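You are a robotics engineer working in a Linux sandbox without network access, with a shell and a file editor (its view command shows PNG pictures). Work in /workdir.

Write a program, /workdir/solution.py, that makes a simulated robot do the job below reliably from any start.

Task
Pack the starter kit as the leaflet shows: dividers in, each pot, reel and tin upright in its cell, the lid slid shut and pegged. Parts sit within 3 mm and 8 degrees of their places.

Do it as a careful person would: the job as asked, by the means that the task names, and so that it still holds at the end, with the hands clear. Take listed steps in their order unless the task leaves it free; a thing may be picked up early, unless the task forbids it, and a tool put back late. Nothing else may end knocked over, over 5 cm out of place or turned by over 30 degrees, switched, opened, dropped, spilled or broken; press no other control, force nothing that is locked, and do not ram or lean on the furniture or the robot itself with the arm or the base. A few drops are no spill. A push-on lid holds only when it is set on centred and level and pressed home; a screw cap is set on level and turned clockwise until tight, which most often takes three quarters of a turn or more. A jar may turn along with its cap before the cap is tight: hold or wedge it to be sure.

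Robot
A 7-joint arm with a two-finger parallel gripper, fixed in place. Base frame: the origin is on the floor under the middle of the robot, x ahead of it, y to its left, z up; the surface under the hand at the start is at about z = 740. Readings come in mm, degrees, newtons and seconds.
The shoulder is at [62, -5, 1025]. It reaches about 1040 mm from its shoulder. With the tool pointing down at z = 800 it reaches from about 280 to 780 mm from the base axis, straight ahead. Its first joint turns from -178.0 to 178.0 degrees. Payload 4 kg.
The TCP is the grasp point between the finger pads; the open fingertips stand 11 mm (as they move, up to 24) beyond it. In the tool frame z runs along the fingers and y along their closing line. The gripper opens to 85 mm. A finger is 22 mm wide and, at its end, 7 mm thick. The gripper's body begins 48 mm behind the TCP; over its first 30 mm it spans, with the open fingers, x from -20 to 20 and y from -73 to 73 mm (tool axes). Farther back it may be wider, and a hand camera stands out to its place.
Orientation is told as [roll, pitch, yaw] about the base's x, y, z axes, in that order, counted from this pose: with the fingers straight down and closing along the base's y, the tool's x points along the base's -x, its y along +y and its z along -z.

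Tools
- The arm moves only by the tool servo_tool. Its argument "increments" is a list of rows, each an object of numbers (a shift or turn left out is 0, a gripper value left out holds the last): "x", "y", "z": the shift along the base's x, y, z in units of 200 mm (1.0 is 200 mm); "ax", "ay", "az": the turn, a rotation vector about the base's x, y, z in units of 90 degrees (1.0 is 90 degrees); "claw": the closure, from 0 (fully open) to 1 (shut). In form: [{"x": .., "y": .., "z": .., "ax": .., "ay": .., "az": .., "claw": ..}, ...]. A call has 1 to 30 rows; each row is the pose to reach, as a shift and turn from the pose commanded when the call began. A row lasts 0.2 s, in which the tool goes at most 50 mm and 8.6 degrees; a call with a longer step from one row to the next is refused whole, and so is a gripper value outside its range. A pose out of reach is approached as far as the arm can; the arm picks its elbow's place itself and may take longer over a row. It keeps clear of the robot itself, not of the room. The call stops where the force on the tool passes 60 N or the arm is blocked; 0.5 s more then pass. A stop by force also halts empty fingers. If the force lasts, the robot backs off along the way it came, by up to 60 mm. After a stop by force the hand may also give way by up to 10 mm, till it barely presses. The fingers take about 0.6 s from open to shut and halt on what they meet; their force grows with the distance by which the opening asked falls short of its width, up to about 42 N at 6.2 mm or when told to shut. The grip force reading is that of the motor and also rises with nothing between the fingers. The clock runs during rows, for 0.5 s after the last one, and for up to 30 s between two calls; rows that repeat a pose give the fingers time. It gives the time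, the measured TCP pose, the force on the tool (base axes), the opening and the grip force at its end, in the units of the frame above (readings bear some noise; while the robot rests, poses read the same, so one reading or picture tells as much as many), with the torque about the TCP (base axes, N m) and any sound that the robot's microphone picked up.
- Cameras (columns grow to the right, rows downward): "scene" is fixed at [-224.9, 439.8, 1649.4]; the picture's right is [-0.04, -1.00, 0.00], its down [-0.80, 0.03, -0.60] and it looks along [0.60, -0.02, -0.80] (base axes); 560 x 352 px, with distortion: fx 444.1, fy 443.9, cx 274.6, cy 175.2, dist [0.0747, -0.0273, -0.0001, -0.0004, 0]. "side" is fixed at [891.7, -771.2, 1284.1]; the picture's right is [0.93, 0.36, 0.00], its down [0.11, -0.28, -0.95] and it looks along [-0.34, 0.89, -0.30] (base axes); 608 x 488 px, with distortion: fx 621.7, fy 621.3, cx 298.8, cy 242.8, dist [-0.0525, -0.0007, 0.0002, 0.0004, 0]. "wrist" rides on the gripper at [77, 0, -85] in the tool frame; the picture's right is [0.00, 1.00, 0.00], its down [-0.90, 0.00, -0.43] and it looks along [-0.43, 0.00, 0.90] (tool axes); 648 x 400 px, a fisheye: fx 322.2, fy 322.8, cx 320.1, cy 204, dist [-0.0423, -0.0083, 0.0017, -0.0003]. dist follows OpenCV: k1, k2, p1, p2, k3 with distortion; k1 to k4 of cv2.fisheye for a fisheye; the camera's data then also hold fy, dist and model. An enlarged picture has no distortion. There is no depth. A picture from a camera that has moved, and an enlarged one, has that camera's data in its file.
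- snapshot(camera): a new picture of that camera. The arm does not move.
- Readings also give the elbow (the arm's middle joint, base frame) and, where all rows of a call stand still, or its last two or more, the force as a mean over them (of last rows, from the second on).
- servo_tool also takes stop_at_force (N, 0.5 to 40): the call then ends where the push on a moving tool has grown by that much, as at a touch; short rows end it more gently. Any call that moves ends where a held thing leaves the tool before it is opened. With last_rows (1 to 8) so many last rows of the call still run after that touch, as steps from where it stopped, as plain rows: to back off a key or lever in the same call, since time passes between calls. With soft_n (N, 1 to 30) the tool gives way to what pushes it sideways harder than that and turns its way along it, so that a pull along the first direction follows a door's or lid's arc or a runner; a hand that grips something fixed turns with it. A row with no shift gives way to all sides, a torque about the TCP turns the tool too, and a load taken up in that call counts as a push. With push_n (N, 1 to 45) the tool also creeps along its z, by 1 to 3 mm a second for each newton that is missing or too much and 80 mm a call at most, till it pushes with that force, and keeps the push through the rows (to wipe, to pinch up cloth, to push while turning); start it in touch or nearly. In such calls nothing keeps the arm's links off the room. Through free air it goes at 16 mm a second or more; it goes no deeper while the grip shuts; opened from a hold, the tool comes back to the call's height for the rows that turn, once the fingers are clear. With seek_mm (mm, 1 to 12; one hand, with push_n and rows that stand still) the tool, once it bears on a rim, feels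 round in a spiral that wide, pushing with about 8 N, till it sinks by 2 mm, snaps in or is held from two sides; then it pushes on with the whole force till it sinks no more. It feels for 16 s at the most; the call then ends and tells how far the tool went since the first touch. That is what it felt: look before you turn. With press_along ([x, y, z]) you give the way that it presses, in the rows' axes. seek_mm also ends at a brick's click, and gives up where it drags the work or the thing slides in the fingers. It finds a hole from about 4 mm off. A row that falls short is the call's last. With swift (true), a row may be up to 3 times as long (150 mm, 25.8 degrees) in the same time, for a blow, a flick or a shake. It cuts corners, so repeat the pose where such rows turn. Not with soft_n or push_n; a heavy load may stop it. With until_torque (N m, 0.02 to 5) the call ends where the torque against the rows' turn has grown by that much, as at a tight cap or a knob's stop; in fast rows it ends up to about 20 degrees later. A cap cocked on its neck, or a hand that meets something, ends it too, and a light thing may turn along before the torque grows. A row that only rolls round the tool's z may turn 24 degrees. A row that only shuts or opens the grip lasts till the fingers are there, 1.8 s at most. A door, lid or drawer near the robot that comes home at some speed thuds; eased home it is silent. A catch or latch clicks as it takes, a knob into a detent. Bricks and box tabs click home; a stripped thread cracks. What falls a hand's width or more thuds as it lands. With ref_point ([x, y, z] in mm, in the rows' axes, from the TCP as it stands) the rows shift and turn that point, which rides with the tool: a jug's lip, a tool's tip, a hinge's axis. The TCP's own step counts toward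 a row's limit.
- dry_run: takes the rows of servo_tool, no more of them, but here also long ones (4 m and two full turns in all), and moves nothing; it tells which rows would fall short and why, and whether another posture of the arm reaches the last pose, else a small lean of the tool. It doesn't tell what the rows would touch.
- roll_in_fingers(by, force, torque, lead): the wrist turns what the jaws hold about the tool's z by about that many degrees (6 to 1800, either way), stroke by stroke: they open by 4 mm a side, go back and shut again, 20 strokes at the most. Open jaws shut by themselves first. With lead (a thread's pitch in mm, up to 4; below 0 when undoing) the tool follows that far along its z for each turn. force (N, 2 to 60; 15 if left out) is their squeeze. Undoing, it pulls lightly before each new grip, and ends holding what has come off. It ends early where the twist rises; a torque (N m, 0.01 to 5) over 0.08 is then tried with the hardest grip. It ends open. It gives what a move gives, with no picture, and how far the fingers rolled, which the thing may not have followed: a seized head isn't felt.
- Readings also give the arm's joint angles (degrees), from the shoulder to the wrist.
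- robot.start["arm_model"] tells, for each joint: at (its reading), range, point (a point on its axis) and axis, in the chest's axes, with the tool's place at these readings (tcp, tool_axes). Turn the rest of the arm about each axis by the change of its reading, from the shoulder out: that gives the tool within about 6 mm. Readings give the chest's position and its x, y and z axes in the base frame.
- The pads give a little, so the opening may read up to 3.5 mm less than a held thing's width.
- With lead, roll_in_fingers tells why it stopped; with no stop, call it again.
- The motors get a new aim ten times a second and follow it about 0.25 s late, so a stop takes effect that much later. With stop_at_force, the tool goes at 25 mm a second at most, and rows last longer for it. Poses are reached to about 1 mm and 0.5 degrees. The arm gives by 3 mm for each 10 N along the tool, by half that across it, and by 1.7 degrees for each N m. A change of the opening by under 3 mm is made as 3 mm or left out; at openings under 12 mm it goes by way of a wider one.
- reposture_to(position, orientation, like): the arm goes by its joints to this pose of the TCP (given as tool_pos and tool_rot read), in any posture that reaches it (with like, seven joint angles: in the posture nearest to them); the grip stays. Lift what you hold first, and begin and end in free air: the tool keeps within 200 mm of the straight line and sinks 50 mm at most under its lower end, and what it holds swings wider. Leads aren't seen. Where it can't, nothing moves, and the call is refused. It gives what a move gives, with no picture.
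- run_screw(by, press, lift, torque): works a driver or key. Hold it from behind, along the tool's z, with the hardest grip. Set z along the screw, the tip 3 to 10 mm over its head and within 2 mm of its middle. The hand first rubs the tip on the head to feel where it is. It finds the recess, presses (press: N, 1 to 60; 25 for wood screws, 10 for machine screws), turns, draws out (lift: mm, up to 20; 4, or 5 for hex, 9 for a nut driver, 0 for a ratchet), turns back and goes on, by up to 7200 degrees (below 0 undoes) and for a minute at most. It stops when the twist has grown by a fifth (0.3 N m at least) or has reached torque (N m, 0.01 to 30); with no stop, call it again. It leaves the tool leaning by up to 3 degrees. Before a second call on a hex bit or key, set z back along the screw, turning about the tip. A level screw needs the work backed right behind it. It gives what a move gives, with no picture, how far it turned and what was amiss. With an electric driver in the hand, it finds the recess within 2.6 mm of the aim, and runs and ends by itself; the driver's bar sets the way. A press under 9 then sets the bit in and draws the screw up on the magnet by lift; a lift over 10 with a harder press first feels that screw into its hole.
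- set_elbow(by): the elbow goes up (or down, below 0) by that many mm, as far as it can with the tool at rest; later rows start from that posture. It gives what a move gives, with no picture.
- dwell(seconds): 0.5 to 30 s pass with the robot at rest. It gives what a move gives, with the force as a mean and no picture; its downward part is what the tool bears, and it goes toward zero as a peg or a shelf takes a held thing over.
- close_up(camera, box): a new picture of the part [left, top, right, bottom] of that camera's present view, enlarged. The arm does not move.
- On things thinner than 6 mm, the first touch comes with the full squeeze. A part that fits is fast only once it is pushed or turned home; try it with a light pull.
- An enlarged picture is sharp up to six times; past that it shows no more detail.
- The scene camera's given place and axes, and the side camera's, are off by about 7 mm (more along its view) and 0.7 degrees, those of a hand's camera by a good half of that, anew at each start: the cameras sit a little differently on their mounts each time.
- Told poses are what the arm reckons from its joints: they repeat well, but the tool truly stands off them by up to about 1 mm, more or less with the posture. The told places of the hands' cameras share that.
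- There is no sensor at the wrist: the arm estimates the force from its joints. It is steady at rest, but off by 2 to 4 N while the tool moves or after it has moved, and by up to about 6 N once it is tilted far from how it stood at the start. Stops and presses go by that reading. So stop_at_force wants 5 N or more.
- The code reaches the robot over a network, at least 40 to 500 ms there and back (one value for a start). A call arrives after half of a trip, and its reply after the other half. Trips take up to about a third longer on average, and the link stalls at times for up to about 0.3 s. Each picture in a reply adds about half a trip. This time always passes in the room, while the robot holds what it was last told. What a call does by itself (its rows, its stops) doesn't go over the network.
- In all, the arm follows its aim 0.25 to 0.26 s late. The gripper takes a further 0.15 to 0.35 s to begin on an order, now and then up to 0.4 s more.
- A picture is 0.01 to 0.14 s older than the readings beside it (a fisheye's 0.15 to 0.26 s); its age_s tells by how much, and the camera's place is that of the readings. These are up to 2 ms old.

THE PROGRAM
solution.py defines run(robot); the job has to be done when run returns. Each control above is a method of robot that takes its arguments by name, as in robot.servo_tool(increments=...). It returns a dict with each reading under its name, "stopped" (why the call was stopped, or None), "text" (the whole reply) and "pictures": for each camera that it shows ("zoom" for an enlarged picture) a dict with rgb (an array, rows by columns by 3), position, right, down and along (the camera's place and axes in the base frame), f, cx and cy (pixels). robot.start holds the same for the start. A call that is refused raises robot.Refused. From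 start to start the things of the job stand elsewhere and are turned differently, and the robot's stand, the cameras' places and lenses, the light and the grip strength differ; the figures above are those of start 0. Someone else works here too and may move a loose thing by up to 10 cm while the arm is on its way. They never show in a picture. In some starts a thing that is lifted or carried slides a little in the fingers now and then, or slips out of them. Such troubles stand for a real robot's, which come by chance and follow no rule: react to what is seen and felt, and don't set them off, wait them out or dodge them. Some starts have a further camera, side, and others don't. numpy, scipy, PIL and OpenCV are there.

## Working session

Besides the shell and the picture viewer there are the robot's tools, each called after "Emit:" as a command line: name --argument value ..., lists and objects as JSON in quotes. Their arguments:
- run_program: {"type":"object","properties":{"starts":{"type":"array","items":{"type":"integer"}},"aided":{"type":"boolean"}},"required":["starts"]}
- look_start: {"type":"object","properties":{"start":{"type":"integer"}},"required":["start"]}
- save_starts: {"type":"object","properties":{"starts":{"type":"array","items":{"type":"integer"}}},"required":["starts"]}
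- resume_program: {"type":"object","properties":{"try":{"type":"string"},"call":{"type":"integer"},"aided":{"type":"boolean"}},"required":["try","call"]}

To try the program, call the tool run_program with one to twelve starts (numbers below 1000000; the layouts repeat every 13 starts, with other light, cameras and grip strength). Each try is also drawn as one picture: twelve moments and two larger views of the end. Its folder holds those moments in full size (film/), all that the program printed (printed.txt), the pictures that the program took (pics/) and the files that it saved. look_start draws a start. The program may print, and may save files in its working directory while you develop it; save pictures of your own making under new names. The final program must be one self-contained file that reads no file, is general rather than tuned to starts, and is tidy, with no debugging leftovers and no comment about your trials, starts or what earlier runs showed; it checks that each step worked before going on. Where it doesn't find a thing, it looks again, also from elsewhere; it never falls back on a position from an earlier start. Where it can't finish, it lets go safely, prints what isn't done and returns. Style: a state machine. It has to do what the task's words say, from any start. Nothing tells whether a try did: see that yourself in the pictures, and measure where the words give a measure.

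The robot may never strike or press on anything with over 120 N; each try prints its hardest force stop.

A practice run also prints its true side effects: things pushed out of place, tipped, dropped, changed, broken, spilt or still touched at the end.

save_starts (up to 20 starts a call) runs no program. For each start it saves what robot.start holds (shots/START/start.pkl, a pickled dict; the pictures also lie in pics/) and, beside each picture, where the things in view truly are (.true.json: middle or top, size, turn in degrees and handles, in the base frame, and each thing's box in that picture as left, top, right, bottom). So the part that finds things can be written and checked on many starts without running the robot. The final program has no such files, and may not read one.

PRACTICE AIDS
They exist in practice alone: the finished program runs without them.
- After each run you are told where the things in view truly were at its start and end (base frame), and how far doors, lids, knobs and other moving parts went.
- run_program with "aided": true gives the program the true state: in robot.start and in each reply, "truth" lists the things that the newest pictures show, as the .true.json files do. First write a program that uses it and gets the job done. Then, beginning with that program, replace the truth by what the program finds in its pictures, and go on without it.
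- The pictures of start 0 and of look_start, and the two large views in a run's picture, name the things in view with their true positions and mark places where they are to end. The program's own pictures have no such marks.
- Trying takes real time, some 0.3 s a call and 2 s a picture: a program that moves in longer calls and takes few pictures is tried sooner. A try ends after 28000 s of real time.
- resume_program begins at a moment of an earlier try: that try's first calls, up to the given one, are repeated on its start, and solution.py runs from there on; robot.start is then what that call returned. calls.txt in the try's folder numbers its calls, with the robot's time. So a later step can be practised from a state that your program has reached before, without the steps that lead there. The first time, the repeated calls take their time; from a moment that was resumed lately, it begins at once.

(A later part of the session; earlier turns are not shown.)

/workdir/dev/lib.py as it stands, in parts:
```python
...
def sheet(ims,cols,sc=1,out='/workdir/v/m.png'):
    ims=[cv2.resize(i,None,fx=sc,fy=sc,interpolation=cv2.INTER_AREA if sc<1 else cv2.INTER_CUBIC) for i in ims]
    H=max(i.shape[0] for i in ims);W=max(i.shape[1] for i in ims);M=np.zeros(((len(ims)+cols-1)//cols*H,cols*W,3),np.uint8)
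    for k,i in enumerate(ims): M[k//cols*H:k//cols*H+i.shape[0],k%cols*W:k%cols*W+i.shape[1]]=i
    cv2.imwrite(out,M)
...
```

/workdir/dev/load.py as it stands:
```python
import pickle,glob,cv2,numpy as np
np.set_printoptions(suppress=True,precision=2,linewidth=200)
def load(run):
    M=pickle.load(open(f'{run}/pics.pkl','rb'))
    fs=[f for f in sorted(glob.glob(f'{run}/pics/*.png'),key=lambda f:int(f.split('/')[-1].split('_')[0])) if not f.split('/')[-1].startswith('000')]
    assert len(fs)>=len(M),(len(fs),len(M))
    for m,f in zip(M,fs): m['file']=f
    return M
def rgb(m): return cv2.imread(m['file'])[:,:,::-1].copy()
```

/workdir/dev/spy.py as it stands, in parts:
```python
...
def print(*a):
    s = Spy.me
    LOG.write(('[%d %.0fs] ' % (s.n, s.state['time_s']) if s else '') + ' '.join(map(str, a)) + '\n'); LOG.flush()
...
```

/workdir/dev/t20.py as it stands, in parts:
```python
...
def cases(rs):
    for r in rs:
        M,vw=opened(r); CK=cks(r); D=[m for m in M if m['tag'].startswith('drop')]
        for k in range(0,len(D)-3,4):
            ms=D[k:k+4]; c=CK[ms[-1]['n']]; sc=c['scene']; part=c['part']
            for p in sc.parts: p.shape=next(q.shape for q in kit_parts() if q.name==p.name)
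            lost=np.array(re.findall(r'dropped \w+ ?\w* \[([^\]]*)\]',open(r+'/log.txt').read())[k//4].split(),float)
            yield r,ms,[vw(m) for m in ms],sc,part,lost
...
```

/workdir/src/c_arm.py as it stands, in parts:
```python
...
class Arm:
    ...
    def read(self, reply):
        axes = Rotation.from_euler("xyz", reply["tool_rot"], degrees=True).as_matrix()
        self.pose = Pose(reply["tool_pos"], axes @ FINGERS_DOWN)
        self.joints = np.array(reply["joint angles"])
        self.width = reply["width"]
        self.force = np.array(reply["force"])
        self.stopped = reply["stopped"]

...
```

Emit:
run_program --starts '[78,79,80,81,82,83,84,85,86,87,88,89]' --aided true

```text
start 78: the program ran to its end; ended at 644 s after 303 calls; force stops 0; side effects: none; picture: runs/022_start78/film.png
truly, at the start (base frame, mm): kit box middle [493.0, 476.0, 771.0], turned 50.0 degrees; long divider middle [594.0, 287.0, 759.0], turned -54.0 degrees; short divider middle [507.0, 223.0, 759.0], turned -54.0 degrees; short divider middle [536.0, 244.0, 759.0], turned -54.0 degrees; short divider middle [565.0, 265.0, 759.0], turned -54.0 degrees; red bead pot middle [437.0, 582.0, 760.0], turned -34.0 degrees; yellow bead pot middle [194.0, 477.0, 760.0], turned -61.0 degrees; green bead pot middle [260.0, 786.0, 760.0], turned -126.0 degrees; purple bead pot middle [348.0, 519.0, 760.0], turned 90.0 degrees; pink bead pot middle [209.0, 629.0, 760.0], turned -156.0 degrees; white thread reel middle [279.0, 449.0, 760.0], turned 38.0 degrees; blue thread reel middle [311.0, 610.0, 760.0], turned -22.0 degrees; clasp tin middle [254.0, 692.0, 759.0], turned -173.0 degrees; sliding lid middle [745.0, 323.0, 752.0], turned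 -46.0 degrees; locking peg middle [308.0, 411.0, 756.0], turned -111.0 degrees; peg block middle [410.0, 325.0, 751.0], turned -45.0 degrees
truly, at the end (base frame, mm): kit box middle [517.0, 462.0, 771.0], turned 131.0 degrees; long divider middle [521.0, 456.0, 762.0], turned -49.0 degrees; short divider middle [520.0, 457.0, 762.0], turned -139.0 degrees; short divider middle [556.0, 416.0, 762.0], turned -139.0 degrees; short divider middle [485.0, 497.0, 762.0], turned -139.0 degrees; red bead pot middle [554.0, 378.0, 768.0], turned 6.0 degrees; yellow bead pot middle [519.0, 419.0, 768.0], turned -90.0 degrees; green bead pot middle [482.0, 459.0, 768.0], turned -153.0 degrees; purple bead pot middle [448.0, 500.0, 768.0], turned 57.0 degrees; pink bead pot middle [593.0, 414.0, 768.0], turned -85.0 degrees; white thread reel middle [559.0, 455.0, 768.0], turned 15.0 degrees; blue thread reel middle [524.0, 496.0, 768.0], turned -62.0 degrees; clasp tin middle [488.0, 537.0, 767.0], turned 151.0 degrees; sliding lid middle [515.0, 464.0, 804.0], turned 131.0 degrees; locking peg middle [444.0, 545.0, 796.0], turned 168.0 degrees; peg block middle [410.0, 325.0, 751.0], turned -45.0 degrees
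packed 14 troubles 1

start 79: the program ran to its end; ended at 570 s after 280 calls; force stops 0; side effects: none; picture: runs/022_start79/film.png
truly, at the start (base frame, mm): kit box middle [596.0, 362.0, 771.0], turned -14.0 degrees; long divider middle [744.0, 141.0, 759.0], turned -51.0 degrees; short divider middle [660.0, 73.0, 759.0], turned -51.0 degrees; short divider middle [688.0, 96.0, 759.0], turned -51.0 degrees; short divider middle [716.0, 118.0, 759.0], turned -51.0 degrees; red bead pot middle [263.0, 672.0, 760.0], turned 154.0 degrees; yellow bead pot middle [368.0, 322.0, 760.0], turned -42.0 degrees; green bead pot middle [469.0, 486.0, 760.0], turned 157.0 degrees; purple bead pot middle [396.0, 589.0, 760.0], turned -107.0 degrees; pink bead pot middle [273.0, 470.0, 760.0], turned -94.0 degrees; white thread reel middle [361.0, 764.0, 760.0], turned 138.0 degrees; blue thread reel middle [325.0, 514.0, 760.0], turned 68.0 degrees; clasp tin middle [409.0, 456.0, 759.0], turned -117.0 degrees; sliding lid middle [917.0, 192.0, 752.0], turned 165.0 degrees; locking peg middle [776.0, 10.0, 756.0], turned 116.0 degrees; peg block middle [516.0, 219.0, 751.0], turned -45.0 degrees
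truly, at the end (base frame, mm): kit box middle [597.0, 364.0, 771.0], turned -54.0 degrees; long divider middle [593.0, 369.0, 762.0], turned -54.0 degrees; short divider middle [624.0, 325.0, 762.0], turned 35.0 degrees; short divider middle [593.0, 369.0, 762.0], turned 36.0 degrees; short divider middle [561.0, 412.0, 762.0], turned -144.0 degrees; red bead pot middle [567.0, 450.0, 768.0], turned -170.0 degrees; yellow bead pot middle [599.0, 407.0, 768.0], turned -62.0 degrees; green bead pot middle [632.0, 363.0, 768.0], turned 152.0 degrees; purple bead pot middle [662.0, 319.0, 768.0], turned -178.0 degrees; pink bead pot middle [525.0, 419.0, 768.0], turned 165.0 degrees; white thread reel middle [555.0, 376.0, 768.0], turned 94.0 degrees; blue thread reel middle [588.0, 332.0, 768.0], turned 9.0 degrees; clasp tin middle [618.0, 288.0, 767.0], turned -126.0 degrees; sliding lid middle [599.0, 362.0, 804.0], turned -54.0 degrees; locking peg middle [662.0, 273.0, 796.0], turned -69.0 degrees; peg block middle [516.0, 219.0, 751.0], turned -45.0 degrees
packed 14 troubles 0

start 80: the program ran to its end; ended at 575 s after 278 calls; force stops 0; side effects: none; picture: runs/022_start80/film.png
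truly, at the start (base frame, mm): kit box middle [504.0, 472.0, 771.0], turned -52.0 degrees; long divider middle [711.0, 220.0, 759.0], turned -48.0 degrees; short divider middle [630.0, 148.0, 759.0], turned -48.0 degrees; short divider middle [657.0, 172.0, 759.0], turned -48.0 degrees; short divider middle [684.0, 196.0, 759.0], turned -48.0 degrees; red bead pot middle [446.0, 715.0, 760.0], turned 54.0 degrees; yellow bead pot middle [299.0, 469.0, 760.0], turned -113.0 degrees; green bead pot middle [512.0, 682.0, 760.0], turned 170.0 degrees; purple bead pot middle [369.0, 406.0, 760.0], turned 104.0 degrees; pink bead pot middle [206.0, 655.0, 760.0], turned -150.0 degrees; white thread reel middle [253.0, 577.0, 760.0], turned 140.0 degrees; blue thread reel middle [311.0, 758.0, 760.0], turned -70.0 degrees; clasp tin middle [314.0, 607.0, 759.0], turned 30.0 degrees; sliding lid middle [799.0, 337.0, 752.0], turned 137.0 degrees; locking peg middle [568.0, 328.0, 756.0], turned -136.0 degrees; peg block middle [481.0, 325.0, 751.0], turned -45.0 degrees
truly, at the end (base frame, mm): kit box middle [504.0, 474.0, 771.0], turned -52.0 degrees; long divider middle [501.0, 479.0, 762.0], turned -52.0 degrees; short divider middle [534.0, 437.0, 762.0], turned 38.0 degrees; short divider middle [500.0, 479.0, 762.0], turned 38.0 degrees; short divider middle [467.0, 522.0, 762.0], turned -142.0 degrees; red bead pot middle [472.0, 560.0, 768.0], turned 93.0 degrees; yellow bead pot middle [505.0, 518.0, 768.0], turned -116.0 degrees; green bead pot middle [540.0, 474.0, 768.0], turned 124.0 degrees; purple bead pot middle [571.0, 432.0, 768.0], turned -126.0 degrees; pink bead pot middle [429.0, 526.0, 768.0], turned 159.0 degrees; white thread reel middle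 [463.0, 484.0, 768.0], turned 110.0 degrees; blue thread reel middle [497.0, 442.0, 768.0], turned -132.0 degrees; clasp tin middle [528.0, 398.0, 767.0], turned 55.0 degrees; sliding lid middle [506.0, 472.0, 804.0], turned -52.0 degrees; locking peg middle [573.0, 387.0, 796.0], turned -130.0 degrees; peg block middle [481.0, 325.0, 751.0], turned -45.0 degrees
packed 14 troubles 1

start 81: the program ran to its end; ended at 708 s after 355 calls; force stops 0; side effects: none; picture: runs/022_start81/film.png
truly, at the start (base frame, mm): kit box middle [437.0, 300.0, 771.0], turned 135.0 degrees; long divider middle [586.0, 110.0, 759.0], turned -73.0 degrees; short divider middle [482.0, 79.0, 759.0], turned -73.0 degrees; short divider middle [517.0, 89.0, 759.0], turned -73.0 degrees; short divider middle [551.0, 100.0, 759.0], turned -73.0 degrees; red bead pot middle [142.0, 395.0, 760.0], turned -45.0 degrees; yellow bead pot middle [598.0, 385.0, 760.0], turned 55.0 degrees; green bead pot middle [97.0, 622.0, 760.0], turned 61.0 degrees; purple bead pot middle [264.0, 490.0, 760.0], turned -39.0 degrees; pink bead pot middle [223.0, 401.0, 760.0], turned 128.0 degrees; white thread reel middle [290.0, 554.0, 760.0], turned -20.0 degrees; blue thread reel middle [455.0, 520.0, 760.0], turned 49.0 degrees; clasp tin middle [257.0, 325.0, 759.0], turned 48.0 degrees; sliding lid middle [784.0, 154.0, 752.0], turned 125.0 degrees; locking peg middle [646.0, 325.0, 756.0], turned -54.0 degrees; peg block middle [410.0, 184.0, 751.0], turned -45.0 degrees
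truly, at the end (base frame, mm): kit box middle [440.0, 302.0, 771.0], turned 136.0 degrees; long divider middle [444.0, 297.0, 762.0], turned -45.0 degrees; short divider middle [406.0, 335.0, 762.0], turned 46.0 degrees; short divider middle [445.0, 297.0, 762.0], turned -135.0 degrees; short divider middle [483.0, 259.0, 762.0], turned -135.0 degrees; red bead pot middle [485.0, 221.0, 768.0], turned -14.0 degrees; yellow bead pot middle [446.0, 259.0, 768.0], turned 60.0 degrees; green bead pot middle [407.0, 297.0, 768.0], turned 86.0 degrees; purple bead pot middle [369.0, 335.0, 768.0], turned -115.0 degrees; pink bead pot middle [522.0, 260.0, 768.0], turned -171.0 degrees; white thread reel middle [483.0, 298.0, 768.0], turned -67.0 degrees; blue thread reel middle [444.0, 335.0, 768.0], turned 14.0 degrees; clasp tin middle [406.0, 373.0, 767.0], turned -161.0 degrees; sliding lid middle [438.0, 303.0, 804.0], turned 136.0 degrees; locking peg middle [361.0, 379.0, 796.0], turned 134.0 degrees; peg block middle [410.0, 184.0, 751.0], turned -45.0 degrees
packed 14 troubles 4

start 82: the program ran to its end; ended at 581 s after 300 calls; force stops 0; side effects: none; picture: runs/022_start82/film.png
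truly, at the start (base frame, mm): kit box middle [503.0, 519.0, 771.0], turned -51.0 degrees; long divider middle [617.0, 284.0, 759.0], turned -54.0 degrees; short divider middle [530.0, 220.0, 759.0], turned -54.0 degrees; short divider middle [559.0, 242.0, 759.0], turned -54.0 degrees; short divider middle [588.0, 263.0, 759.0], turned -54.0 degrees; red bead pot middle [277.0, 612.0, 760.0], turned 44.0 degrees; yellow bead pot middle [449.0, 400.0, 760.0], turned 140.0 degrees; green bead pot middle [163.0, 616.0, 760.0], turned -176.0 degrees; purple bead pot middle [247.0, 850.0, 760.0], turned -100.0 degrees; pink bead pot middle [312.0, 659.0, 760.0], turned 148.0 degrees; white thread reel middle [246.0, 745.0, 760.0], turned -119.0 degrees; blue thread reel middle [400.0, 714.0, 760.0], turned 97.0 degrees; clasp tin middle [318.0, 395.0, 759.0], turned 166.0 degrees; sliding lid middle [720.0, 351.0, 752.0], turned 138.0 degrees; locking peg middle [269.0, 514.0, 756.0], turned -16.0 degrees; peg block middle [375.0, 361.0, 751.0], turned -45.0 degrees
truly, at the end (base frame, mm): kit box middle [423.0, 525.0, 771.0], turned -32.0 degrees; long divider middle [418.0, 528.0, 762.0], turned -32.0 degrees; short divider middle [463.0, 500.0, 762.0], turned 58.0 degrees; short divider middle [417.0, 528.0, 762.0], turned 58.0 degrees; short divider middle [372.0, 557.0, 762.0], turned -122.0 degrees; red bead pot middle [362.0, 594.0, 768.0], turned -121.0 degrees; yellow bead pot middle [408.0, 565.0, 768.0], turned -179.0 degrees; green bead pot middle [453.0, 538.0, 768.0], turned 74.0 degrees; purple bead pot middle [500.0, 510.0, 768.0], turned -158.0 degrees; pink bead pot middle [335.0, 548.0, 768.0], turned -139.0 degrees; white thread reel middle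 [381.0, 520.0, 768.0], turned -155.0 degrees; blue thread reel middle [427.0, 492.0, 768.0], turned 62.0 degrees; clasp tin middle [472.0, 463.0, 767.0], turned -14.0 degrees; sliding lid middle [448.0, 510.0, 804.0], turned -32.0 degrees; locking peg middle [539.0, 453.0, 796.0], turned 89.0 degrees; peg block middle [375.0, 361.0, 751.0], turned -45.0 degrees
packed 14 troubles 1

start 83: the program ran to its end; ended at 531 s after 260 calls; force stops 0; side effects: none; picture: runs/022_start83/film.png
truly, at the start (base frame, mm): kit box middle [463.0, 376.0, 771.0], turned -44.0 degrees; long divider middle [655.0, 149.0, 759.0], turned -27.0 degrees; short divider middle [606.0, 52.0, 759.0], turned -27.0 degrees; short divider middle [623.0, 84.0, 759.0], turned -27.0 degrees; short divider middle [639.0, 116.0, 759.0], turned -27.0 degrees; red bead pot middle [354.0, 317.0, 760.0], turned 62.0 degrees; yellow bead pot middle [93.0, 534.0, 760.0], turned -5.0 degrees; green bead pot middle [162.0, 573.0, 760.0], turned 152.0 degrees; purple bead pot middle [527.0, 487.0, 760.0], turned -47.0 degrees; pink bead pot middle [227.0, 445.0, 760.0], turned 23.0 degrees; white thread reel middle [248.0, 537.0, 760.0], turned 37.0 degrees; blue thread reel middle [397.0, 638.0, 760.0], turned -27.0 degrees; clasp tin middle [490.0, 556.0, 759.0], turned -12.0 degrees; sliding lid middle [799.0, 229.0, 752.0], turned -44.0 degrees; locking peg middle [583.0, 482.0, 756.0], turned -159.0 degrees; peg block middle [445.0, 219.0, 751.0], turned -45.0 degrees
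truly, at the end (base frame, mm): kit box middle [465.0, 376.0, 771.0], turned -44.0 degrees; long divider middle [461.0, 380.0, 762.0], turned -44.0 degrees; short divider middle [499.0, 342.0, 762.0], turned 45.0 degrees; short divider middle [461.0, 380.0, 762.0], turned 46.0 degrees; short divider middle [422.0, 418.0, 762.0], turned 46.0 degrees; red bead pot middle [422.0, 456.0, 768.0], turned -43.0 degrees; yellow bead pot middle [460.0, 419.0, 768.0], turned -59.0 degrees; green bead pot middle [499.0, 381.0, 768.0], turned 128.0 degrees; purple bead pot middle [539.0, 344.0, 768.0], turned -106.0 degrees; pink bead pot middle [386.0, 417.0, 768.0], turned -65.0 degrees; white thread reel middle [423.0, 381.0, 768.0], turned 5.0 degrees; blue thread reel middle [462.0, 343.0, 768.0], turned -157.0 degrees; clasp tin middle [501.0, 306.0, 767.0], turned 154.0 degrees; sliding lid middle [467.0, 374.0, 804.0], turned -44.0 degrees; locking peg middle [545.0, 299.0, 796.0], turned -134.0 degrees; peg block middle [445.0, 219.0, 751.0], turned -45.0 degrees
packed 14 troubles 0

start 84: the program ran to its end; ended at 570 s after 260 calls; force stops 0; side effects: none; picture: runs/022_start84/film.png
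truly, at the start (base frame, mm): kit box middle [462.0, 365.0, 771.0], turned 129.0 degrees; long divider middle [653.0, 177.0, 759.0], turned -42.0 degrees; short divider middle [580.0, 97.0, 759.0], turned -42.0 degrees; short divider middle [604.0, 123.0, 759.0], turned -42.0 degrees; short divider middle [628.0, 150.0, 759.0], turned -42.0 degrees; red bead pot middle [283.0, 652.0, 760.0], turned -124.0 degrees; yellow bead pot middle [345.0, 606.0, 760.0], turned 116.0 degrees; green bead pot middle [240.0, 421.0, 760.0], turned 21.0 degrees; purple bead pot middle [247.0, 548.0, 760.0], turned 87.0 degrees; pink bead pot middle [596.0, 389.0, 760.0], turned 63.0 degrees; white thread reel middle [166.0, 659.0, 760.0], turned 31.0 degrees; blue thread reel middle [307.0, 326.0, 760.0], turned 159.0 degrees; clasp tin middle [195.0, 489.0, 759.0], turned 86.0 degrees; sliding lid middle [770.0, 227.0, 752.0], turned -50.0 degrees; locking peg middle [397.0, 528.0, 756.0], turned 80.0 degrees
truly, at the end (base frame, mm): kit box middle [464.0, 367.0, 771.0], turned 131.0 degrees; long divider middle [468.0, 361.0, 762.0], turned -50.0 degrees; short divider middle [433.0, 403.0, 762.0], turned 41.0 degrees; short divider middle [468.0, 362.0, 762.0], turned 40.0 degrees; short divider middle [503.0, 320.0, 762.0], turned -140.0 degrees; red bead pot middle [501.0, 283.0, 768.0], turned -84.0 degrees; yellow bead pot middle [465.0, 324.0, 768.0], turned 99.0 degrees; green bead pot middle [430.0, 365.0, 768.0], turned 23.0 degrees; purple bead pot middle [396.0, 406.0, 768.0], turned 23.0 degrees; pink bead pot middle [541.0, 318.0, 768.0], turned 180.0 degrees; white thread reel middle [506.0, 360.0, 768.0], turned -9.0 degrees; blue thread reel middle [471.0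, 401.0, 768.0], turned 134.0 degrees; clasp tin middle [436.0, 441.0, 767.0], turned 52.0 degrees; sliding lid middle [462.0, 368.0, 804.0], turned 131.0 degrees; locking peg middle [392.0, 451.0, 796.0], turned -14.0 degrees; peg block middle [410.0, 255.0, 751.0], turned -45.0 degrees
packed 14 troubles 0

start 85: the program ran to its end; ended at 998 s after 432 calls; force stops 0; side effects: none; picture: runs/022_start85/film.png
truly, at the start (base frame, mm): kit box middle [416.0, 370.0, 771.0], turned -45.0 degrees; long divider middle [632.0, 110.0, 759.0], turned -47.0 degrees; short divider middle [553.0, 37.0, 759.0], turned -47.0 degrees; short divider middle [579.0, 61.0, 759.0], turned -47.0 degrees; short divider middle [605.0, 86.0, 759.0], turned -47.0 degrees; red bead pot middle [284.0, 310.0, 760.0], turned 7.0 degrees; yellow bead pot middle [117.0, 648.0, 760.0], turned 10.0 degrees; green bead pot middle [160.0, 592.0, 760.0], turned -143.0 degrees; purple bead pot middle [266.0, 747.0, 760.0], turned -42.0 degrees; pink bead pot middle [327.0, 527.0, 760.0], turned -132.0 degrees; white thread reel middle [256.0, 493.0, 760.0], turned -98.0 degrees; blue thread reel middle [437.0, 518.0, 760.0], turned -11.0 degrees; clasp tin middle [207.0, 383.0, 759.0], turned -115.0 degrees; sliding lid middle [854.0, 237.0, 752.0], turned 98.0 degrees; locking peg middle [502.0, 175.0, 756.0], turned 75.0 degrees
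truly, at the end (base frame, mm): kit box middle [417.0, 372.0, 771.0], turned -46.0 degrees; long divider middle [412.0, 376.0, 762.0], turned -46.0 degrees; short divider middle [450.0, 338.0, 762.0], turned 44.0 degrees; short divider middle [412.0, 376.0, 762.0], turned 44.0 degrees; short divider middle [374.0, 415.0, 762.0], turned -135.0 degrees; red bead pot middle [375.0, 452.0, 768.0], turned -100.0 degrees; yellow bead pot middle [413.0, 415.0, 768.0], turned -29.0 degrees; green bead pot middle [451.0, 377.0, 768.0], turned -169.0 degrees; purple bead pot middle [488.0, 338.0, 768.0], turned -123.0 degrees; pink bead pot middle [337.0, 415.0, 768.0], turned 152.0 degrees; white thread reel middle [375.0, 378.0, 768.0], turned -121.0 degrees; blue thread reel middle [412.0, 338.0, 768.0], turned -48.0 degrees; clasp tin middle [450.0, 299.0, 767.0], turned 27.0 degrees; sliding lid middle [854.0, 237.0, 752.0], turned 98.0 degrees; locking peg middle [502.0, 175.0, 756.0], turned 75.0 degrees; peg block middle [375.0, 219.0, 751.0], turned -45.0 degrees
packed 11 troubles 10

start 86: the program ran to its end; ended at 577 s after 279 calls; force stops 0; side effects: none; picture: runs/022_start86/film.png
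truly, at the start (base frame, mm): kit box middle [423.0, 307.0, 771.0], turned 46.0 degrees; long divider middle [704.0, 77.0, 759.0], turned -30.0 degrees; short divider middle [650.0, -16.0, 759.0], turned -30.0 degrees; short divider middle [668.0, 15.0, 759.0], turned -30.0 degrees; short divider middle [686.0, 46.0, 759.0], turned -30.0 degrees; red bead pot middle [464.0, 587.0, 760.0], turned -116.0 degrees; yellow bead pot middle [392.0, 566.0, 760.0], turned -140.0 degrees; green bead pot middle [477.0, 683.0, 760.0], turned -41.0 degrees; purple bead pot middle [567.0, 508.0, 760.0], turned -1.0 degrees; pink bead pot middle [595.0, 282.0, 760.0], turned 22.0 degrees; white thread reel middle [258.0, 521.0, 760.0], turned -145.0 degrees; blue thread reel middle [414.0, 473.0, 760.0], turned -39.0 degrees; clasp tin middle [503.0, 486.0, 759.0], turned -46.0 degrees; sliding lid middle [872.0, 141.0, 752.0], turned -48.0 degrees; locking peg middle [521.0, 112.0, 756.0], turned -114.0 degrees
truly, at the end (base frame, mm): kit box middle [443.0, 328.0, 771.0], turned -14.0 degrees; long divider middle [436.0, 330.0, 762.0], turned -14.0 degrees; short divider middle [489.0, 316.0, 762.0], turned 76.0 degrees; short divider middle [437.0, 330.0, 762.0], turned 76.0 degrees; short divider middle [384.0, 343.0, 762.0], turned 76.0 degrees; red bead pot middle [365.0, 376.0, 768.0], turned -102.0 degrees; yellow bead pot middle [417.0, 363.0, 768.0], turned 66.0 degrees; green bead pot middle [468.0, 350.0, 768.0], turned 1.0 degrees; purple bead pot middle [522.0, 337.0, 768.0], turned -48.0 degrees; pink bead pot middle [352.0, 324.0, 768.0], turned 23.0 degrees; white thread reel middle [404.0, 311.0, 768.0], turned -178.0 degrees; blue thread reel middle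 [456.0, 298.0, 768.0], turned -72.0 degrees; clasp tin middle [508.0, 285.0, 767.0], turned 134.0 degrees; sliding lid middle [445.0, 328.0, 804.0], turned -14.0 degrees; locking peg middle [550.0, 302.0, 796.0], turned 153.0 degrees; peg block middle [481.0, 184.0, 751.0], turned -45.0 degrees
packed 14 troubles 0

start 87: the program ran to its end; ended at 426 s after 207 calls; force stops 0; side effects: none; picture: runs/022_start87/film.png
truly, at the start (base frame, mm): kit box middle [419.0, 424.0, 771.0], turned 43.0 degrees; long divider middle [744.0, 128.0, 759.0], turned -51.0 degrees; short divider middle [659.0, 60.0, 759.0], turned -51.0 degrees; short divider middle [687.0, 83.0, 759.0], turned -51.0 degrees; short divider middle [715.0, 105.0, 759.0], turned -51.0 degrees; red bead pot middle [305.0, 472.0, 760.0], turned 108.0 degrees; yellow bead pot middle [353.0, 640.0, 760.0], turned 83.0 degrees; green bead pot middle [224.0, 500.0, 760.0], turned -19.0 degrees; purple bead pot middle [329.0, 568.0, 760.0], turned 175.0 degrees; pink bead pot middle [222.0, 586.0, 760.0], turned 48.0 degrees; white thread reel middle [258.0, 692.0, 760.0], turned 52.0 degrees; blue thread reel middle [495.0, 587.0, 760.0], turned -157.0 degrees; clasp tin middle [443.0, 658.0, 759.0], turned -167.0 degrees; sliding lid middle [756.0, 282.0, 752.0], turned -40.0 degrees; locking peg middle [571.0, 219.0, 756.0], turned -65.0 degrees
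truly, at the end (base frame, mm): kit box middle [693.0, 87.0, 796.0], turned 39.0 degrees; long divider middle [687.0, 83.0, 787.0], turned 39.0 degrees; short divider middle [660.0, 61.0, 759.0], turned -51.0 degrees; short divider middle [686.0, 83.0, 787.0], turned -51.0 degrees; short divider middle [645.0, 49.0, 797.0], turned -51.0 degrees; red bead pot middle [305.0, 472.0, 760.0], turned 108.0 degrees; yellow bead pot middle [353.0, 640.0, 760.0], turned 83.0 degrees; green bead pot middle [224.0, 500.0, 760.0], turned -19.0 degrees; purple bead pot middle [329.0, 568.0, 760.0], turned 175.0 degrees; pink bead pot middle [222.0, 586.0, 760.0], turned 48.0 degrees; white thread reel middle [258.0, 692.0, 760.0], turned 52.0 degrees; blue thread reel middle [495.0, 587.0, 760.0], turned -157.0 degrees; clasp tin middle [443.0, 658.0, 759.0], turned -167.0 degrees; sliding lid middle [756.0, 282.0, 752.0], turned -40.0 degrees; locking peg middle [571.0, 219.0, 756.0], turned -65.0 degrees; divider rack middle [700.0, 94.0, 746.0], turned -51.0 degrees
packed 2 troubles 9

start 88: the program ran to its end; ended at 773 s after 362 calls; force stops 0; side effects: none; picture: runs/022_start88/film.png
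truly, at the start (base frame, mm): kit box middle [616.0, 183.0, 771.0], turned 113.0 degrees; long divider middle [728.0, -95.0, 759.0], turned -47.0 degrees; short divider middle [650.0, -169.0, 759.0], turned -47.0 degrees; short divider middle [676.0, -145.0, 759.0], turned -47.0 degrees; short divider middle [702.0, -120.0, 759.0], turned -47.0 degrees; red bead pot middle [420.0, 87.0, 760.0], turned -164.0 degrees; yellow bead pot middle [277.0, 359.0, 760.0], turned -117.0 degrees; green bead pot middle [388.0, 351.0, 760.0], turned -148.0 degrees; purple bead pot middle [473.0, 353.0, 760.0], turned 45.0 degrees; pink bead pot middle [360.0, 289.0, 760.0], turned -68.0 degrees; white thread reel middle [295.0, 231.0, 760.0], turned 101.0 degrees; blue thread reel middle [600.0, 547.0, 760.0], turned -28.0 degrees; clasp tin middle [546.0, 477.0, 759.0], turned 62.0 degrees; sliding lid middle [827.0, -40.0, 752.0], turned -40.0 degrees; locking peg middle [605.0, -24.0, 756.0], turned -147.0 degrees; peg block middle [516.0, 7.0, 751.0], turned -45.0 degrees
truly, at the end (base frame, mm): kit box middle [618.0, 183.0, 771.0], turned 113.0 degrees; long divider middle [620.0, 177.0, 762.0], turned -67.0 degrees; short divider middle [599.0, 227.0, 762.0], turned 23.0 degrees; short divider middle [620.0, 177.0, 762.0], turned 23.0 degrees; short divider middle [641.0, 127.0, 762.0], turned 23.0 degrees; red bead pot middle [627.0, 93.0, 768.0], turned -97.0 degrees; yellow bead pot middle [607.0, 142.0, 768.0], turned -151.0 degrees; green bead pot middle [586.0, 192.0, 768.0], turned -152.0 degrees; purple bead pot middle [565.0, 241.0, 768.0], turned -22.0 degrees; pink bead pot middle [677.0, 113.0, 768.0], turned 1.0 degrees; white thread reel middle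 [656.0, 163.0, 768.0], turned 68.0 degrees; blue thread reel middle [636.0, 212.0, 768.0], turned -44.0 degrees; clasp tin middle [614.0, 262.0, 767.0], turned -96.0 degrees; sliding lid middle [618.0, 186.0, 804.0], turned 113.0 degrees; locking peg middle [576.0, 285.0, 796.0], turned -158.0 degrees; starter kit leaflet middle [831.0, 348.0, 873.0], turned -52.0 degrees
packed 14 troubles 7

start 89: the program ran to its end; ended at 699 s after 319 calls; force stops 0; side effects: none; picture: runs/022_start89/film.png
truly, at the start (base frame, mm): kit box middle [495.0, 374.0, 771.0], turned -52.0 degrees; long divider middle [654.0, 140.0, 759.0], turned -40.0 degrees; short divider middle [584.0, 58.0, 759.0], turned -40.0 degrees; short divider middle [607.0, 85.0, 759.0], turned -40.0 degrees; short divider middle [630.0, 113.0, 759.0], turned -40.0 degrees; red bead pot middle [357.0, 296.0, 760.0], turned -118.0 degrees; yellow bead pot middle [236.0, 438.0, 760.0], turned -54.0 degrees; green bead pot middle [212.0, 505.0, 760.0], turned -115.0 degrees; purple bead pot middle [300.0, 382.0, 760.0], turned -63.0 degrees; pink bead pot middle [189.0, 617.0, 760.0], turned -56.0 degrees; white thread reel middle [397.0, 555.0, 760.0], turned -125.0 degrees; blue thread reel middle [485.0, 548.0, 760.0], turned -136.0 degrees; clasp tin middle [285.0, 611.0, 759.0], turned -77.0 degrees; sliding lid middle [846.0, 208.0, 752.0], turned -112.0 degrees; locking peg middle [330.0, 520.0, 756.0], turned 139.0 degrees
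truly, at the end (base frame, mm): kit box middle [496.0, 375.0, 771.0], turned -52.0 degrees; long divider middle [492.0, 380.0, 762.0], turned -52.0 degrees; short divider middle [525.0, 337.0, 762.0], turned 37.0 degrees; short divider middle [491.0, 380.0, 762.0], turned 38.0 degrees; short divider middle [459.0, 422.0, 762.0], turned -142.0 degrees; red bead pot middle [464.0, 460.0, 768.0], turned 145.0 degrees; yellow bead pot middle [496.0, 418.0, 768.0], turned -56.0 degrees; green bead pot middle [530.0, 375.0, 768.0], turned -120.0 degrees; purple bead pot middle [562.0, 332.0, 768.0], turned 51.0 degrees; pink bead pot middle [422.0, 427.0, 768.0], turned -154.0 degrees; white thread reel middle [454.0, 385.0, 768.0], turned -137.0 degrees; blue thread reel middle [487.0, 343.0, 768.0], turned -180.0 degrees; clasp tin middle [520.0, 300.0, 767.0], turned -100.0 degrees; sliding lid middle [497.0, 373.0, 804.0], turned -52.0 degrees; locking peg middle [564.0, 288.0, 796.0], turned -70.0 degrees; peg block middle [445.0, 219.0, 751.0], turned -45.0 degrees
packed 14 troubles 3
```

```bash
cd /workdir; grep -H "Trouble\|Traceback" runs/022_*/log.txt | sed 's/runs\/022_start//; s/\/log.txt//' | cut -c1-130; grep -n -B22 -m1 "Trouble" runs/022_start87/log.txt | cut -c1-170
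```

```text
78:[50 115s] Trouble: the rack was not where it had been seen.
80:[144 284s] Trouble: the clasp tin was not where it had been seen.
81:[205 396s] Trouble: the fingers did not close on the lid.
81:[221 431s] Trouble: the top of the yellow pot was not seen in its cell.
81:[249 484s] Trouble: the top of the yellow pot was not seen in its cell.
81:[276 540s] Trouble: the top of the yellow pot was not seen in its cell.
82:[24 43s] Trouble: the box was not where it had been seen.
85:[106 264s] Trouble: the arm fell short of its goal.
85:[109 273s] Trouble: the arm fell short of its goal.
85:[229 548s] Trouble: the top of the white reel was not seen in its cell.
85:[254 606s] Trouble: the top of the white reel was not seen in its cell.
85:[282 671s] Trouble: the top of the white reel was not seen in its cell.
85:[310 737s] Trouble: the top of the white reel was not seen in its cell.
85:[338 801s] Trouble: the top of the white reel was not seen in its cell.
85:[366 866s] Trouble: the top of the white reel was not seen in its cell.
85:[394 930s] Trouble: the top of the white reel was not seen in its cell.
85:[422 995s] Trouble: the top of the white reel was not seen in its cell.
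87:[26 52s] Trouble: the box was not where it had been seen.
87:[113 240s] Trouble: the divider jammed in its slots.
87:[115 249s] Trouble: the arm fell short of its goal.
87:[132 277s] Trouble: the box was not found.
87:[146 302s] Trouble: the box was not found.
87:[160 338s] Trouble: the box was not where it had been seen.
87:[172 356s] Trouble: the box was not found.
87:[186 388s] Trouble: the box was not where it had been seen.
87:[202 424s] Trouble: the box was not where it had been seen.
88:[143 285s] Trouble: the clasp tin was not where it had been seen.
88:[144 287s] Trouble: no free way.
88:[160 327s] Trouble: the clasp tin was not where it had been seen.
88:[178 368s] Trouble: the clasp tin was not where it had been seen.
88:[192 402s] Trouble: the clasp tin was not where it had been seen.
88:[209 442s] Trouble: the clasp tin was not where it had been seen.
88:[225 479s] Trouble: the clasp tin was not where it had been seen.
89:[205 416s] Trouble: the fingers did not close on the lid.
89:[242 506s] Trouble: the arm fell short of its goal.
89:[245 517s] Trouble: the arm fell short of its goal.
1-[0 0s] == begin None
2-[2 6s] == survey None
3-[13 23s] leaflet 0.99 [659.2 539.  740. ] -45.39696824850073
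4-[13 23s] found box [0.93, 0.31] 0.32 err [-0.5 -0.3  0. ] 0.5
5-[26 52s] calib [ 0.2 -1.8  5.4  0.1  0.1  0.1] [0.97, 0.87, 0.96, 0.88, 0.91, 0.08] err [-15.3  77.2   0. ] 2.3
6:[26 52s] Trouble: the box was not where it had been seen.
```

```bash
cd /workdir; sed -n '7,200p' runs/022_start87/log.txt | grep -v "found \(purple\|green\|yellow\|red\|blue\|pink\|white\)\|hole\|leaflet" | cut -c1-170 | sed -n '1,75p'
```

```text
[26 52s] == recover None
[27 55s] == survey None
[29 62s] reposture refused [ 73.4   7.  -27.3  94.    4.8  58.   -4. ]
[39 75s] found box [0.83, 0.29] 0.36 err [-0.3 -3.2  0. ] -0.2
[52 102s] calib [ 0.2 -1.6  5.4  0.1  0.1  0.2] [1.0, 0.9, 0.98, 0.75, 0.85, 0.76] err [-0.1 -0.6  0. ] -0.4
[52 102s] found rack [0.92, 0.7] 0.84 err [0.1 1.3 0. ] -0.2
[52 102s] found lid [0.87, 0.41, 0.39] [0.59, 0.99, 0.28, 0.28, 0.29, 0.31] 0.63 err [-1.4  1.8  0. ] -0.2 [-0.21069442921242398]
[52 102s] found block 0.99 err [-1.8  1.5  0. ] 87.0
[52 102s] found peg [1.42, 0.62, 0.55, 0.31, 0.11, 0.0] [array([  0.7,   0. , -16. ])]
[52 102s] == choose None
[52 102s] == make_room long divider
[52 102s] turn box (-75, 0, 0, 0, 0, 0) [ -6.  -56.5  74.5] []
[54 110s] box 0.97 [-0.8  0.3] -0.05 err [-0.9 -0.9  0. ] -0.4
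[62 129s] box 0.79 [0.9 0.1] 0.04 err [-0.3  0.   3. ] 0.6
[62 129s] == choose long divider
[62 129s] == make_room long divider
[62 129s] == choose long divider
[62 129s] == look_into_rack long divider
[64 133s] rack 0.75 long divider [0.92, 0.48, 0.46, 0.48]
[64 133s] rack 0.75 short divider [0.97, 0.97, 0.97]
[64 133s] rack 0.75 short divider [0.97, 0.97]
[64 133s] rack 0.75 short divider [0.97]
[64 133s] == choose long divider
[64 133s] == pick_divider long divider
[67 140s] measure long divider 0.83 [-0.9  0.2  0. ] err [-0.9  0.   0. ] -0.1
[70 144s] take long divider 3.9 [0.4 0.3 0.2]
[71 146s] == insert_divider long divider
[73 152s] held long divider tool [ 0.7  0.3 -0.5] tilt 0
[73 152s] box 0.77 [-0.2  0. ] -0.35 err [-0.5 -0.1  3. ] 0.3
[76 158s]  level [ 0.4 -0.5 40.4] [-1.3  0.1 -1. ]
[77 162s]  down 0 [ 0.5 -0.1 -0.8] [ 0.1 -1.1  1.9]
[79 166s] result long divider at [0.1 0.2] yaw 0 tilt 1 z [745.0, 776.0]
[79 166s] == choose long divider
[79 166s] == pick_divider short divider
[82 172s] measure short divider 0.75 [0.3 0.4 0. ] err [-0.2  0.4  0. ] -0.2
[85 177s] take short divider 3.9 [ 0.1  0.3 -0. ]
[86 179s] == insert_divider short divider
[89 187s] held short divider tool [ 0.3 -0.6  1.1] tilt 2
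[89 187s] box 0.79 [ 0.8 -0.1] -0.14 err [0.3 0.4 3. ] 0.1
[92 194s]  level [ 1.3  0.  51.4] [-0.7 -0.3 -1.1]
[93 198s]  down 0 [-0.2  0.3 -0.4] [-0.5 -1.1  3.6]
[95 202s] result short divider at [0.8 0.6] yaw 0 tilt 1 z [746.0, 774.0]
[95 202s] == choose short divider
[95 202s] == pick_divider short divider
[98 208s] measure short divider 0.90 [0.3 1.  0. ] err [-0.7  0.5  0. ] -0.3
[101 212s] take short divider 3.9 [-0.1 -0.2 -0.2]
[102 214s] == insert_divider short divider
[105 222s] held short divider tool [0.3 0.3 0.3] tilt 0
[105 222s] box 0.69 [1.5 0.1] -0.2 err [1.4 1.5 3. ] -0.1
[108 228s]  level [ 1.   0.2 50.9] [-0.4 -0.8  0.3]
[109 232s]   stop: stopped in row 14: the force on the tool changed by as much as was asked; the commanded pose now lies on the r
[109 232s]  down 0 [ 0.3 -1.  23.7] [-0.5  0.6 -1.2]
[110 234s]   stop: stopped in row 6: the force on the tool changed by as much as was asked; the commanded pose now lies on the ro
[110 234s]  down 1.2 [-0.3  2.1 22.7] [ 0.  -1.1  1.2]
[111 236s]   stop: stopped in row 8: the force on the tool changed by as much as was asked; the commanded pose now lies on the ro
[111 236s]  down -1.2 [ 0.5 -1.2 18.7] [-0.7 -0.3 -0.1]
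[112 238s]   stop: stopped in row 6: the force on the tool changed by as much as was asked; the commanded pose now lies on the ro
[112 238s]  down 2.2 [ 0.6  2.5 18.6] [-1.3 -0.1 -0.4]
[113 240s]   stop: stopped in row 6: the force on the tool changed by as much as was asked; the commanded pose now lies on the ro
[113 240s]  down -2.2 [ 0.3 -1.7 16.6] [-1.2  0.1 -1.8]
[113 240s] Trouble: the divider jammed in its slots.
[113 240s] == recover short divider
[113 240s] == put_back short divider
[115 249s] short [ 4.4  2.  16. ] [ 0.2 -0.5  0.3] [ 14.3  57.9  19.5  57.3 -18.   66.8 -47.6] (np.float64(645.2482882985922), 63.936360989523756, np.float64(-57.62058106
[115 249s] Trouble: the arm fell short of its goal.
[115 249s] == recover short divider
[115 249s] == put_back short divider
[118 254s]   stop: stopped in row 3: the force on the tool changed by as much as was asked; the commanded pose now lies on the ro
[120 258s] == survey short divider
[130 276s] reposture refused [ 61.    7.5 -33.6  94.1   6.2  57.8  -5.3]
[132 277s] found box [0.75, 0.31] 0.27 err [ 3.3 -0.4 -3. ] 0.6
[132 277s] Trouble: the box was not found.
[132 277s] == recover short divider
[133 283s] == survey short divider
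[134 284s] reposture refused [ 65.2   7.9 -37.1  94.    7.2  57.8  -6.2]
```

```bash
cd /workdir; cat > /tmp/t.py <<'EOF'
exec(open('/workdir/dev/lib.py').read())
M=load('runs/022_start87')
for m in M:
    b=[t for t in m['truth'] if 'kit box' in t['name']]
    if b and 50<m['n']<135: print(m['n'],b[0]['centre'],b[0]['yaw'],b[0]['tilt'],b[0]['foot_top_z'])
sheet([rgb(m)[:,:,::-1] for m in M if m['n'] in (54,62,73,105)],4,0.55)
EOF
python /tmp/t.py; ls runs/022_start87/film
```

```text
52 [434.0, 345.0, 771.0] 41.0 0 [740.0, 803.0]
54 [434.0, 345.0, 771.0] 41.0 0 [740.0, 803.0]
62 [377.0, 296.0, 770.0] 40.0 1 [737.0, 803.0]
64 [377.0, 296.0, 770.0] 40.0 1 [737.0, 803.0]
67 [377.0, 296.0, 770.0] 40.0 1 [737.0, 803.0]
73 [377.0, 296.0, 770.0] 40.0 1 [737.0, 803.0]
82 [377.0, 296.0, 770.0] 40.0 1 [737.0, 803.0]
89 [377.0, 296.0, 770.0] 40.0 1 [737.0, 803.0]
98 [377.0, 296.0, 770.0] 40.0 1 [737.0, 803.0]
105 [377.0, 296.0, 770.0] 40.0 1 [737.0, 803.0]
123 [693.0, 87.0, 796.0] 39.0 10 [743.0, 848.0]
125 [693.0, 87.0, 796.0] 39.0 10 [743.0, 848.0]
127 [693.0, 87.0, 796.0] 39.0 10 [743.0, 848.0]
129 [693.0, 87.0, 796.0] 39.0 10 [743.0, 848.0]
132 [693.0, 87.0, 796.0] 39.0 10 [743.0, 848.0]
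00_0s.png
01_18s.png
02_48s.png
03_69s.png
04_98s.png
05_125s.png
06_162s.png
07_194s.png
08_249s.png
09_299s.png
10_377s.png
11_426s.png
```

View /workdir/runs/022_start87/film.png

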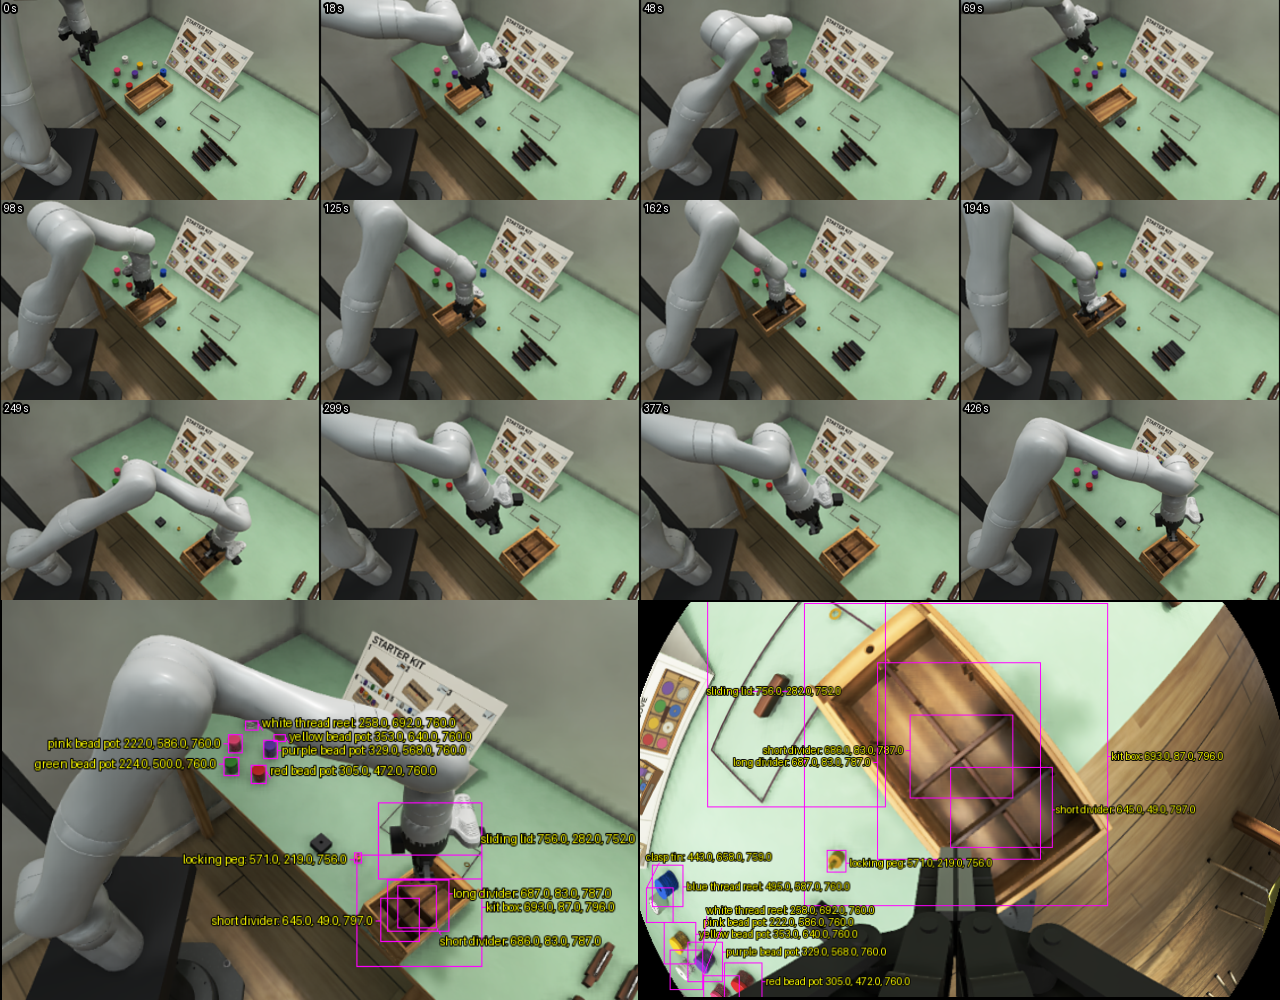

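```bash
cd /workdir; f() { grep -B$3 -m$2 "Trouble" runs/022_start$1/log.txt | cut -c1-220; echo; }; f 78 1 4; f 80 1 5; f 82 1 2; f 85 2 4;  f 89 3 5
```

```text
[48 112s] == choose long divider
[48 112s] == make_room long divider
[48 112s] == choose long divider
[48 112s] == look_into_rack long divider
[50 115s] Trouble: the rack was not where it had been seen.

[142 280s] result red pot at [0.1 0.9] yaw -35 tilt 0 z [748.0, 788.0] seen [ 0.6 -0.1] colour 0.78
[142 280s] == choose red pot
[142 280s] == pick_pot clasp tin
[142 280s] plan 2.6 tilt 0
[144 284s] measure clasp tin 0.44 [-0.6 -0.4  0. ] err [-2.   0.4  0. ] -30.0
[144 284s] Trouble: the clasp tin was not where it had been seen.

[12 19s] found box [0.89, 0.37] 0.80 err [-1.8  0.3  0. ] 0.6
[24 43s] calib [ 0.8 -0.1 -1.8  0.1  0.1  0. ] [0.86, 0.85, 0.99, 1.0, 0.68, 0.36] err [-0.1 -0.2  0. ] 0.4
[24 43s] Trouble: the box was not where it had been seen.

[104 254s] measure purple pot 0.98 [-2.4  0.3  0. ] err [-0.3 -0.5  0. ] 72.4
[104 254s] result purple pot at [-2.7  0.6] yaw -72 tilt 0 z [748.0, 788.0] seen [-2.4  0.3] colour 0.92
[104 254s] == shift_pot purple pot
[106 264s] short [-10.3 -14.1 -11.3] [-2.3  2.5 -1.5] [  82.5   43.1   37.5  118.8   64.2    7.1 -117.1] (np.float64(389.32817132659375), 30.69236383105538, np.float64(-141.0335495466756))
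[106 264s] Trouble: the arm fell short of its goal.
[106 264s] == recover purple pot
[107 267s] == survey purple pot
[109 273s] short [10.4 13.9 11.8] [ 3.2 -2.5  0.7] [ -6.6   5.9 -18.6  93.9  -0.7  55.5  -0.2] (np.float64(503.19974081224893), 57.639647943409784, np.float64(1.733222940704281e-14))
[109 273s] Trouble: the arm fell short of its goal.

[198 399s] result pink pot at [1.1 0.2] yaw 78 tilt 0 z [748.0, 788.0] seen [ 0.6 -0. ] colour 0.75
[198 399s] == fetch_lid lid
[200 404s] measure lid 0.86 [ 1.6 -0.1  0. ] err [1.2 1.4 0. ] -0.5
[200 404s] fetch tilt 30 50 [-0.  -7.5 29.3]
[204 413s] take lid 18.0 [  9.6  -1.9 -12. ]
[205 416s] Trouble: the fingers did not close on the lid.
--
[232 487s] == pick_lid lid
[236 493s] measure lid 0.75 [ 1.4 -0.1  0. ] err [0.1 0.7 0. ] 0.1
[239 499s] take lid 14.0 [0.5 0.  0.6]
[239 499s] == slide_lid lid
[242 506s] short [-112.3  199.7   -1.6] [ -0.3   0.  -48.3] [  23.6   80.6  -99.3   59.4  -93.6 -103.   175.4] (np.float64(605.9571535768124), 63.855656965613036, np.float64(101.81256715389435))
[242 506s] Trouble: the arm fell short of its goal.
[242 506s] == recover lid
[242 506s] == put_back lid
[245 517s] short [  1.   -0.4 -20.8] [ 0.2 -0.  -0.3] [  69.4   63.3  -13.4   53.8 -166.8  -63.9  118.5] (np.float64(659.2393618950751), 65.89286688783535, np.float64(-54.55321539630702))
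[245 517s] Trouble: the arm fell short of its goal.
```

```bash
cd /workdir; f() { grep -B$3 -m$2 "Trouble" runs/022_start$1/log.txt | cut -c1-200; echo; }; f 81 2 5; f 88 4 4; grep -B3 -m3 "top of the white" runs/022_start85/log.txt | tail -12 | cut -c1-200
```

```text
[199 380s] result pink pot at [-0.3 -0.8] yaw 54 tilt 0 z [748.0, 788.0] seen [-1.  -0.3] colour 0.92
[199 380s] == fetch_lid lid
[201 384s] measure lid 0.86 [ 0.2 -0.2  0. ] err [ 0.8 -1.2  0. ] -0.3
[201 384s] fetch tilt 10 50 [ 0.   2.6 28.2]
[204 394s] take lid 0.0 [ 0.4 -0.1 -0.8]
[205 396s] Trouble: the fingers did not close on the lid.
--
[221 431s] measure purple pot 0.90 [-0.  -0.4  0. ] err [ 0.5 -0.4  0. ] 70.4
[221 431s] result purple pot at [-0.8 -0.6] yaw -70 tilt 0 z [748.0, 788.0] seen [-0.  -0.4] colour 0.92
[221 431s] measure green pot 0.81 [-0.3 -0.6  0. ] err [ 1.2 -0.4  0. ] 49.4
[221 431s] result green pot at [-0.5 -0.3] yaw -49 tilt 0 z [748.0, 788.0] seen [-0.3 -0.6] colour 0.92
[221 431s] measure yellow pot 1.00 [-0.7 -1.1  0. ] err [ 1.3 -1.2  0. ] -58.6
[221 431s] Trouble: the top of the yellow pot was not seen in its cell.

[140 275s] == choose red pot
[140 275s] == pick_pot clasp tin
[140 275s] plan 4.3 tilt 0
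[143 285s] measure clasp tin 0.10 [ 7.1 -8.5  0. ] err [-541.   -69.6    0. ] -62.0
[143 285s] Trouble: the clasp tin was not where it had been seen.
[143 285s] == recover clasp tin
[144 287s] == survey clasp tin
[144 287s] Trouble: no free way.
--
[157 309s] == choose clasp tin
[157 309s] == pick_pot clasp tin
[157 309s] plan 4.2 tilt 0
[160 327s] measure clasp tin 0.36 [-9.3 -9.1  0. ] err [-556.   -73.5    0. ] -62.0
[160 327s] Trouble: the clasp tin was not where it had been seen.
--
[174 349s] == choose clasp tin
[174 349s] == pick_pot clasp tin
[174 349s] plan 4.2 tilt 0
[178 368s] measure clasp tin 0.36 [-6.6 -8.7  0. ] err [-553.1  -72.5    0. ] -62.0
[178 368s] Trouble: the clasp tin was not where it had been seen.

[229 548s] measure white reel 1.00 [-0.5 -0.4  0. ] err [-0.7 -0.2  0. ] 73.4
[229 548s] Trouble: the top of the white reel was not seen in its cell.
--
[252 604s] == check_pot white reel
[254 606s] box 0.94 [-0.1  0. ] 0.01 err [-0.1 -0.2  0. ] 0.5
[254 606s] measure white reel 1.00 [-0.3  0.6  0. ] err [ 0.4 -0.6  0. ] 74.5
[254 606s] Trouble: the top of the white reel was not seen in its cell.
--
[280 669s] == check_pot white reel
[282 671s] box 0.99 [-1.  1.] -0.0 err [-0.2 -0.3  0. ] 0.5
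[282 671s] measure white reel 0.98 [ 0.9 -0.5  0. ] err [-0.6 -0.3  0. ] 69.5
[282 671s] Trouble: the top of the white reel was not seen in its cell.
```

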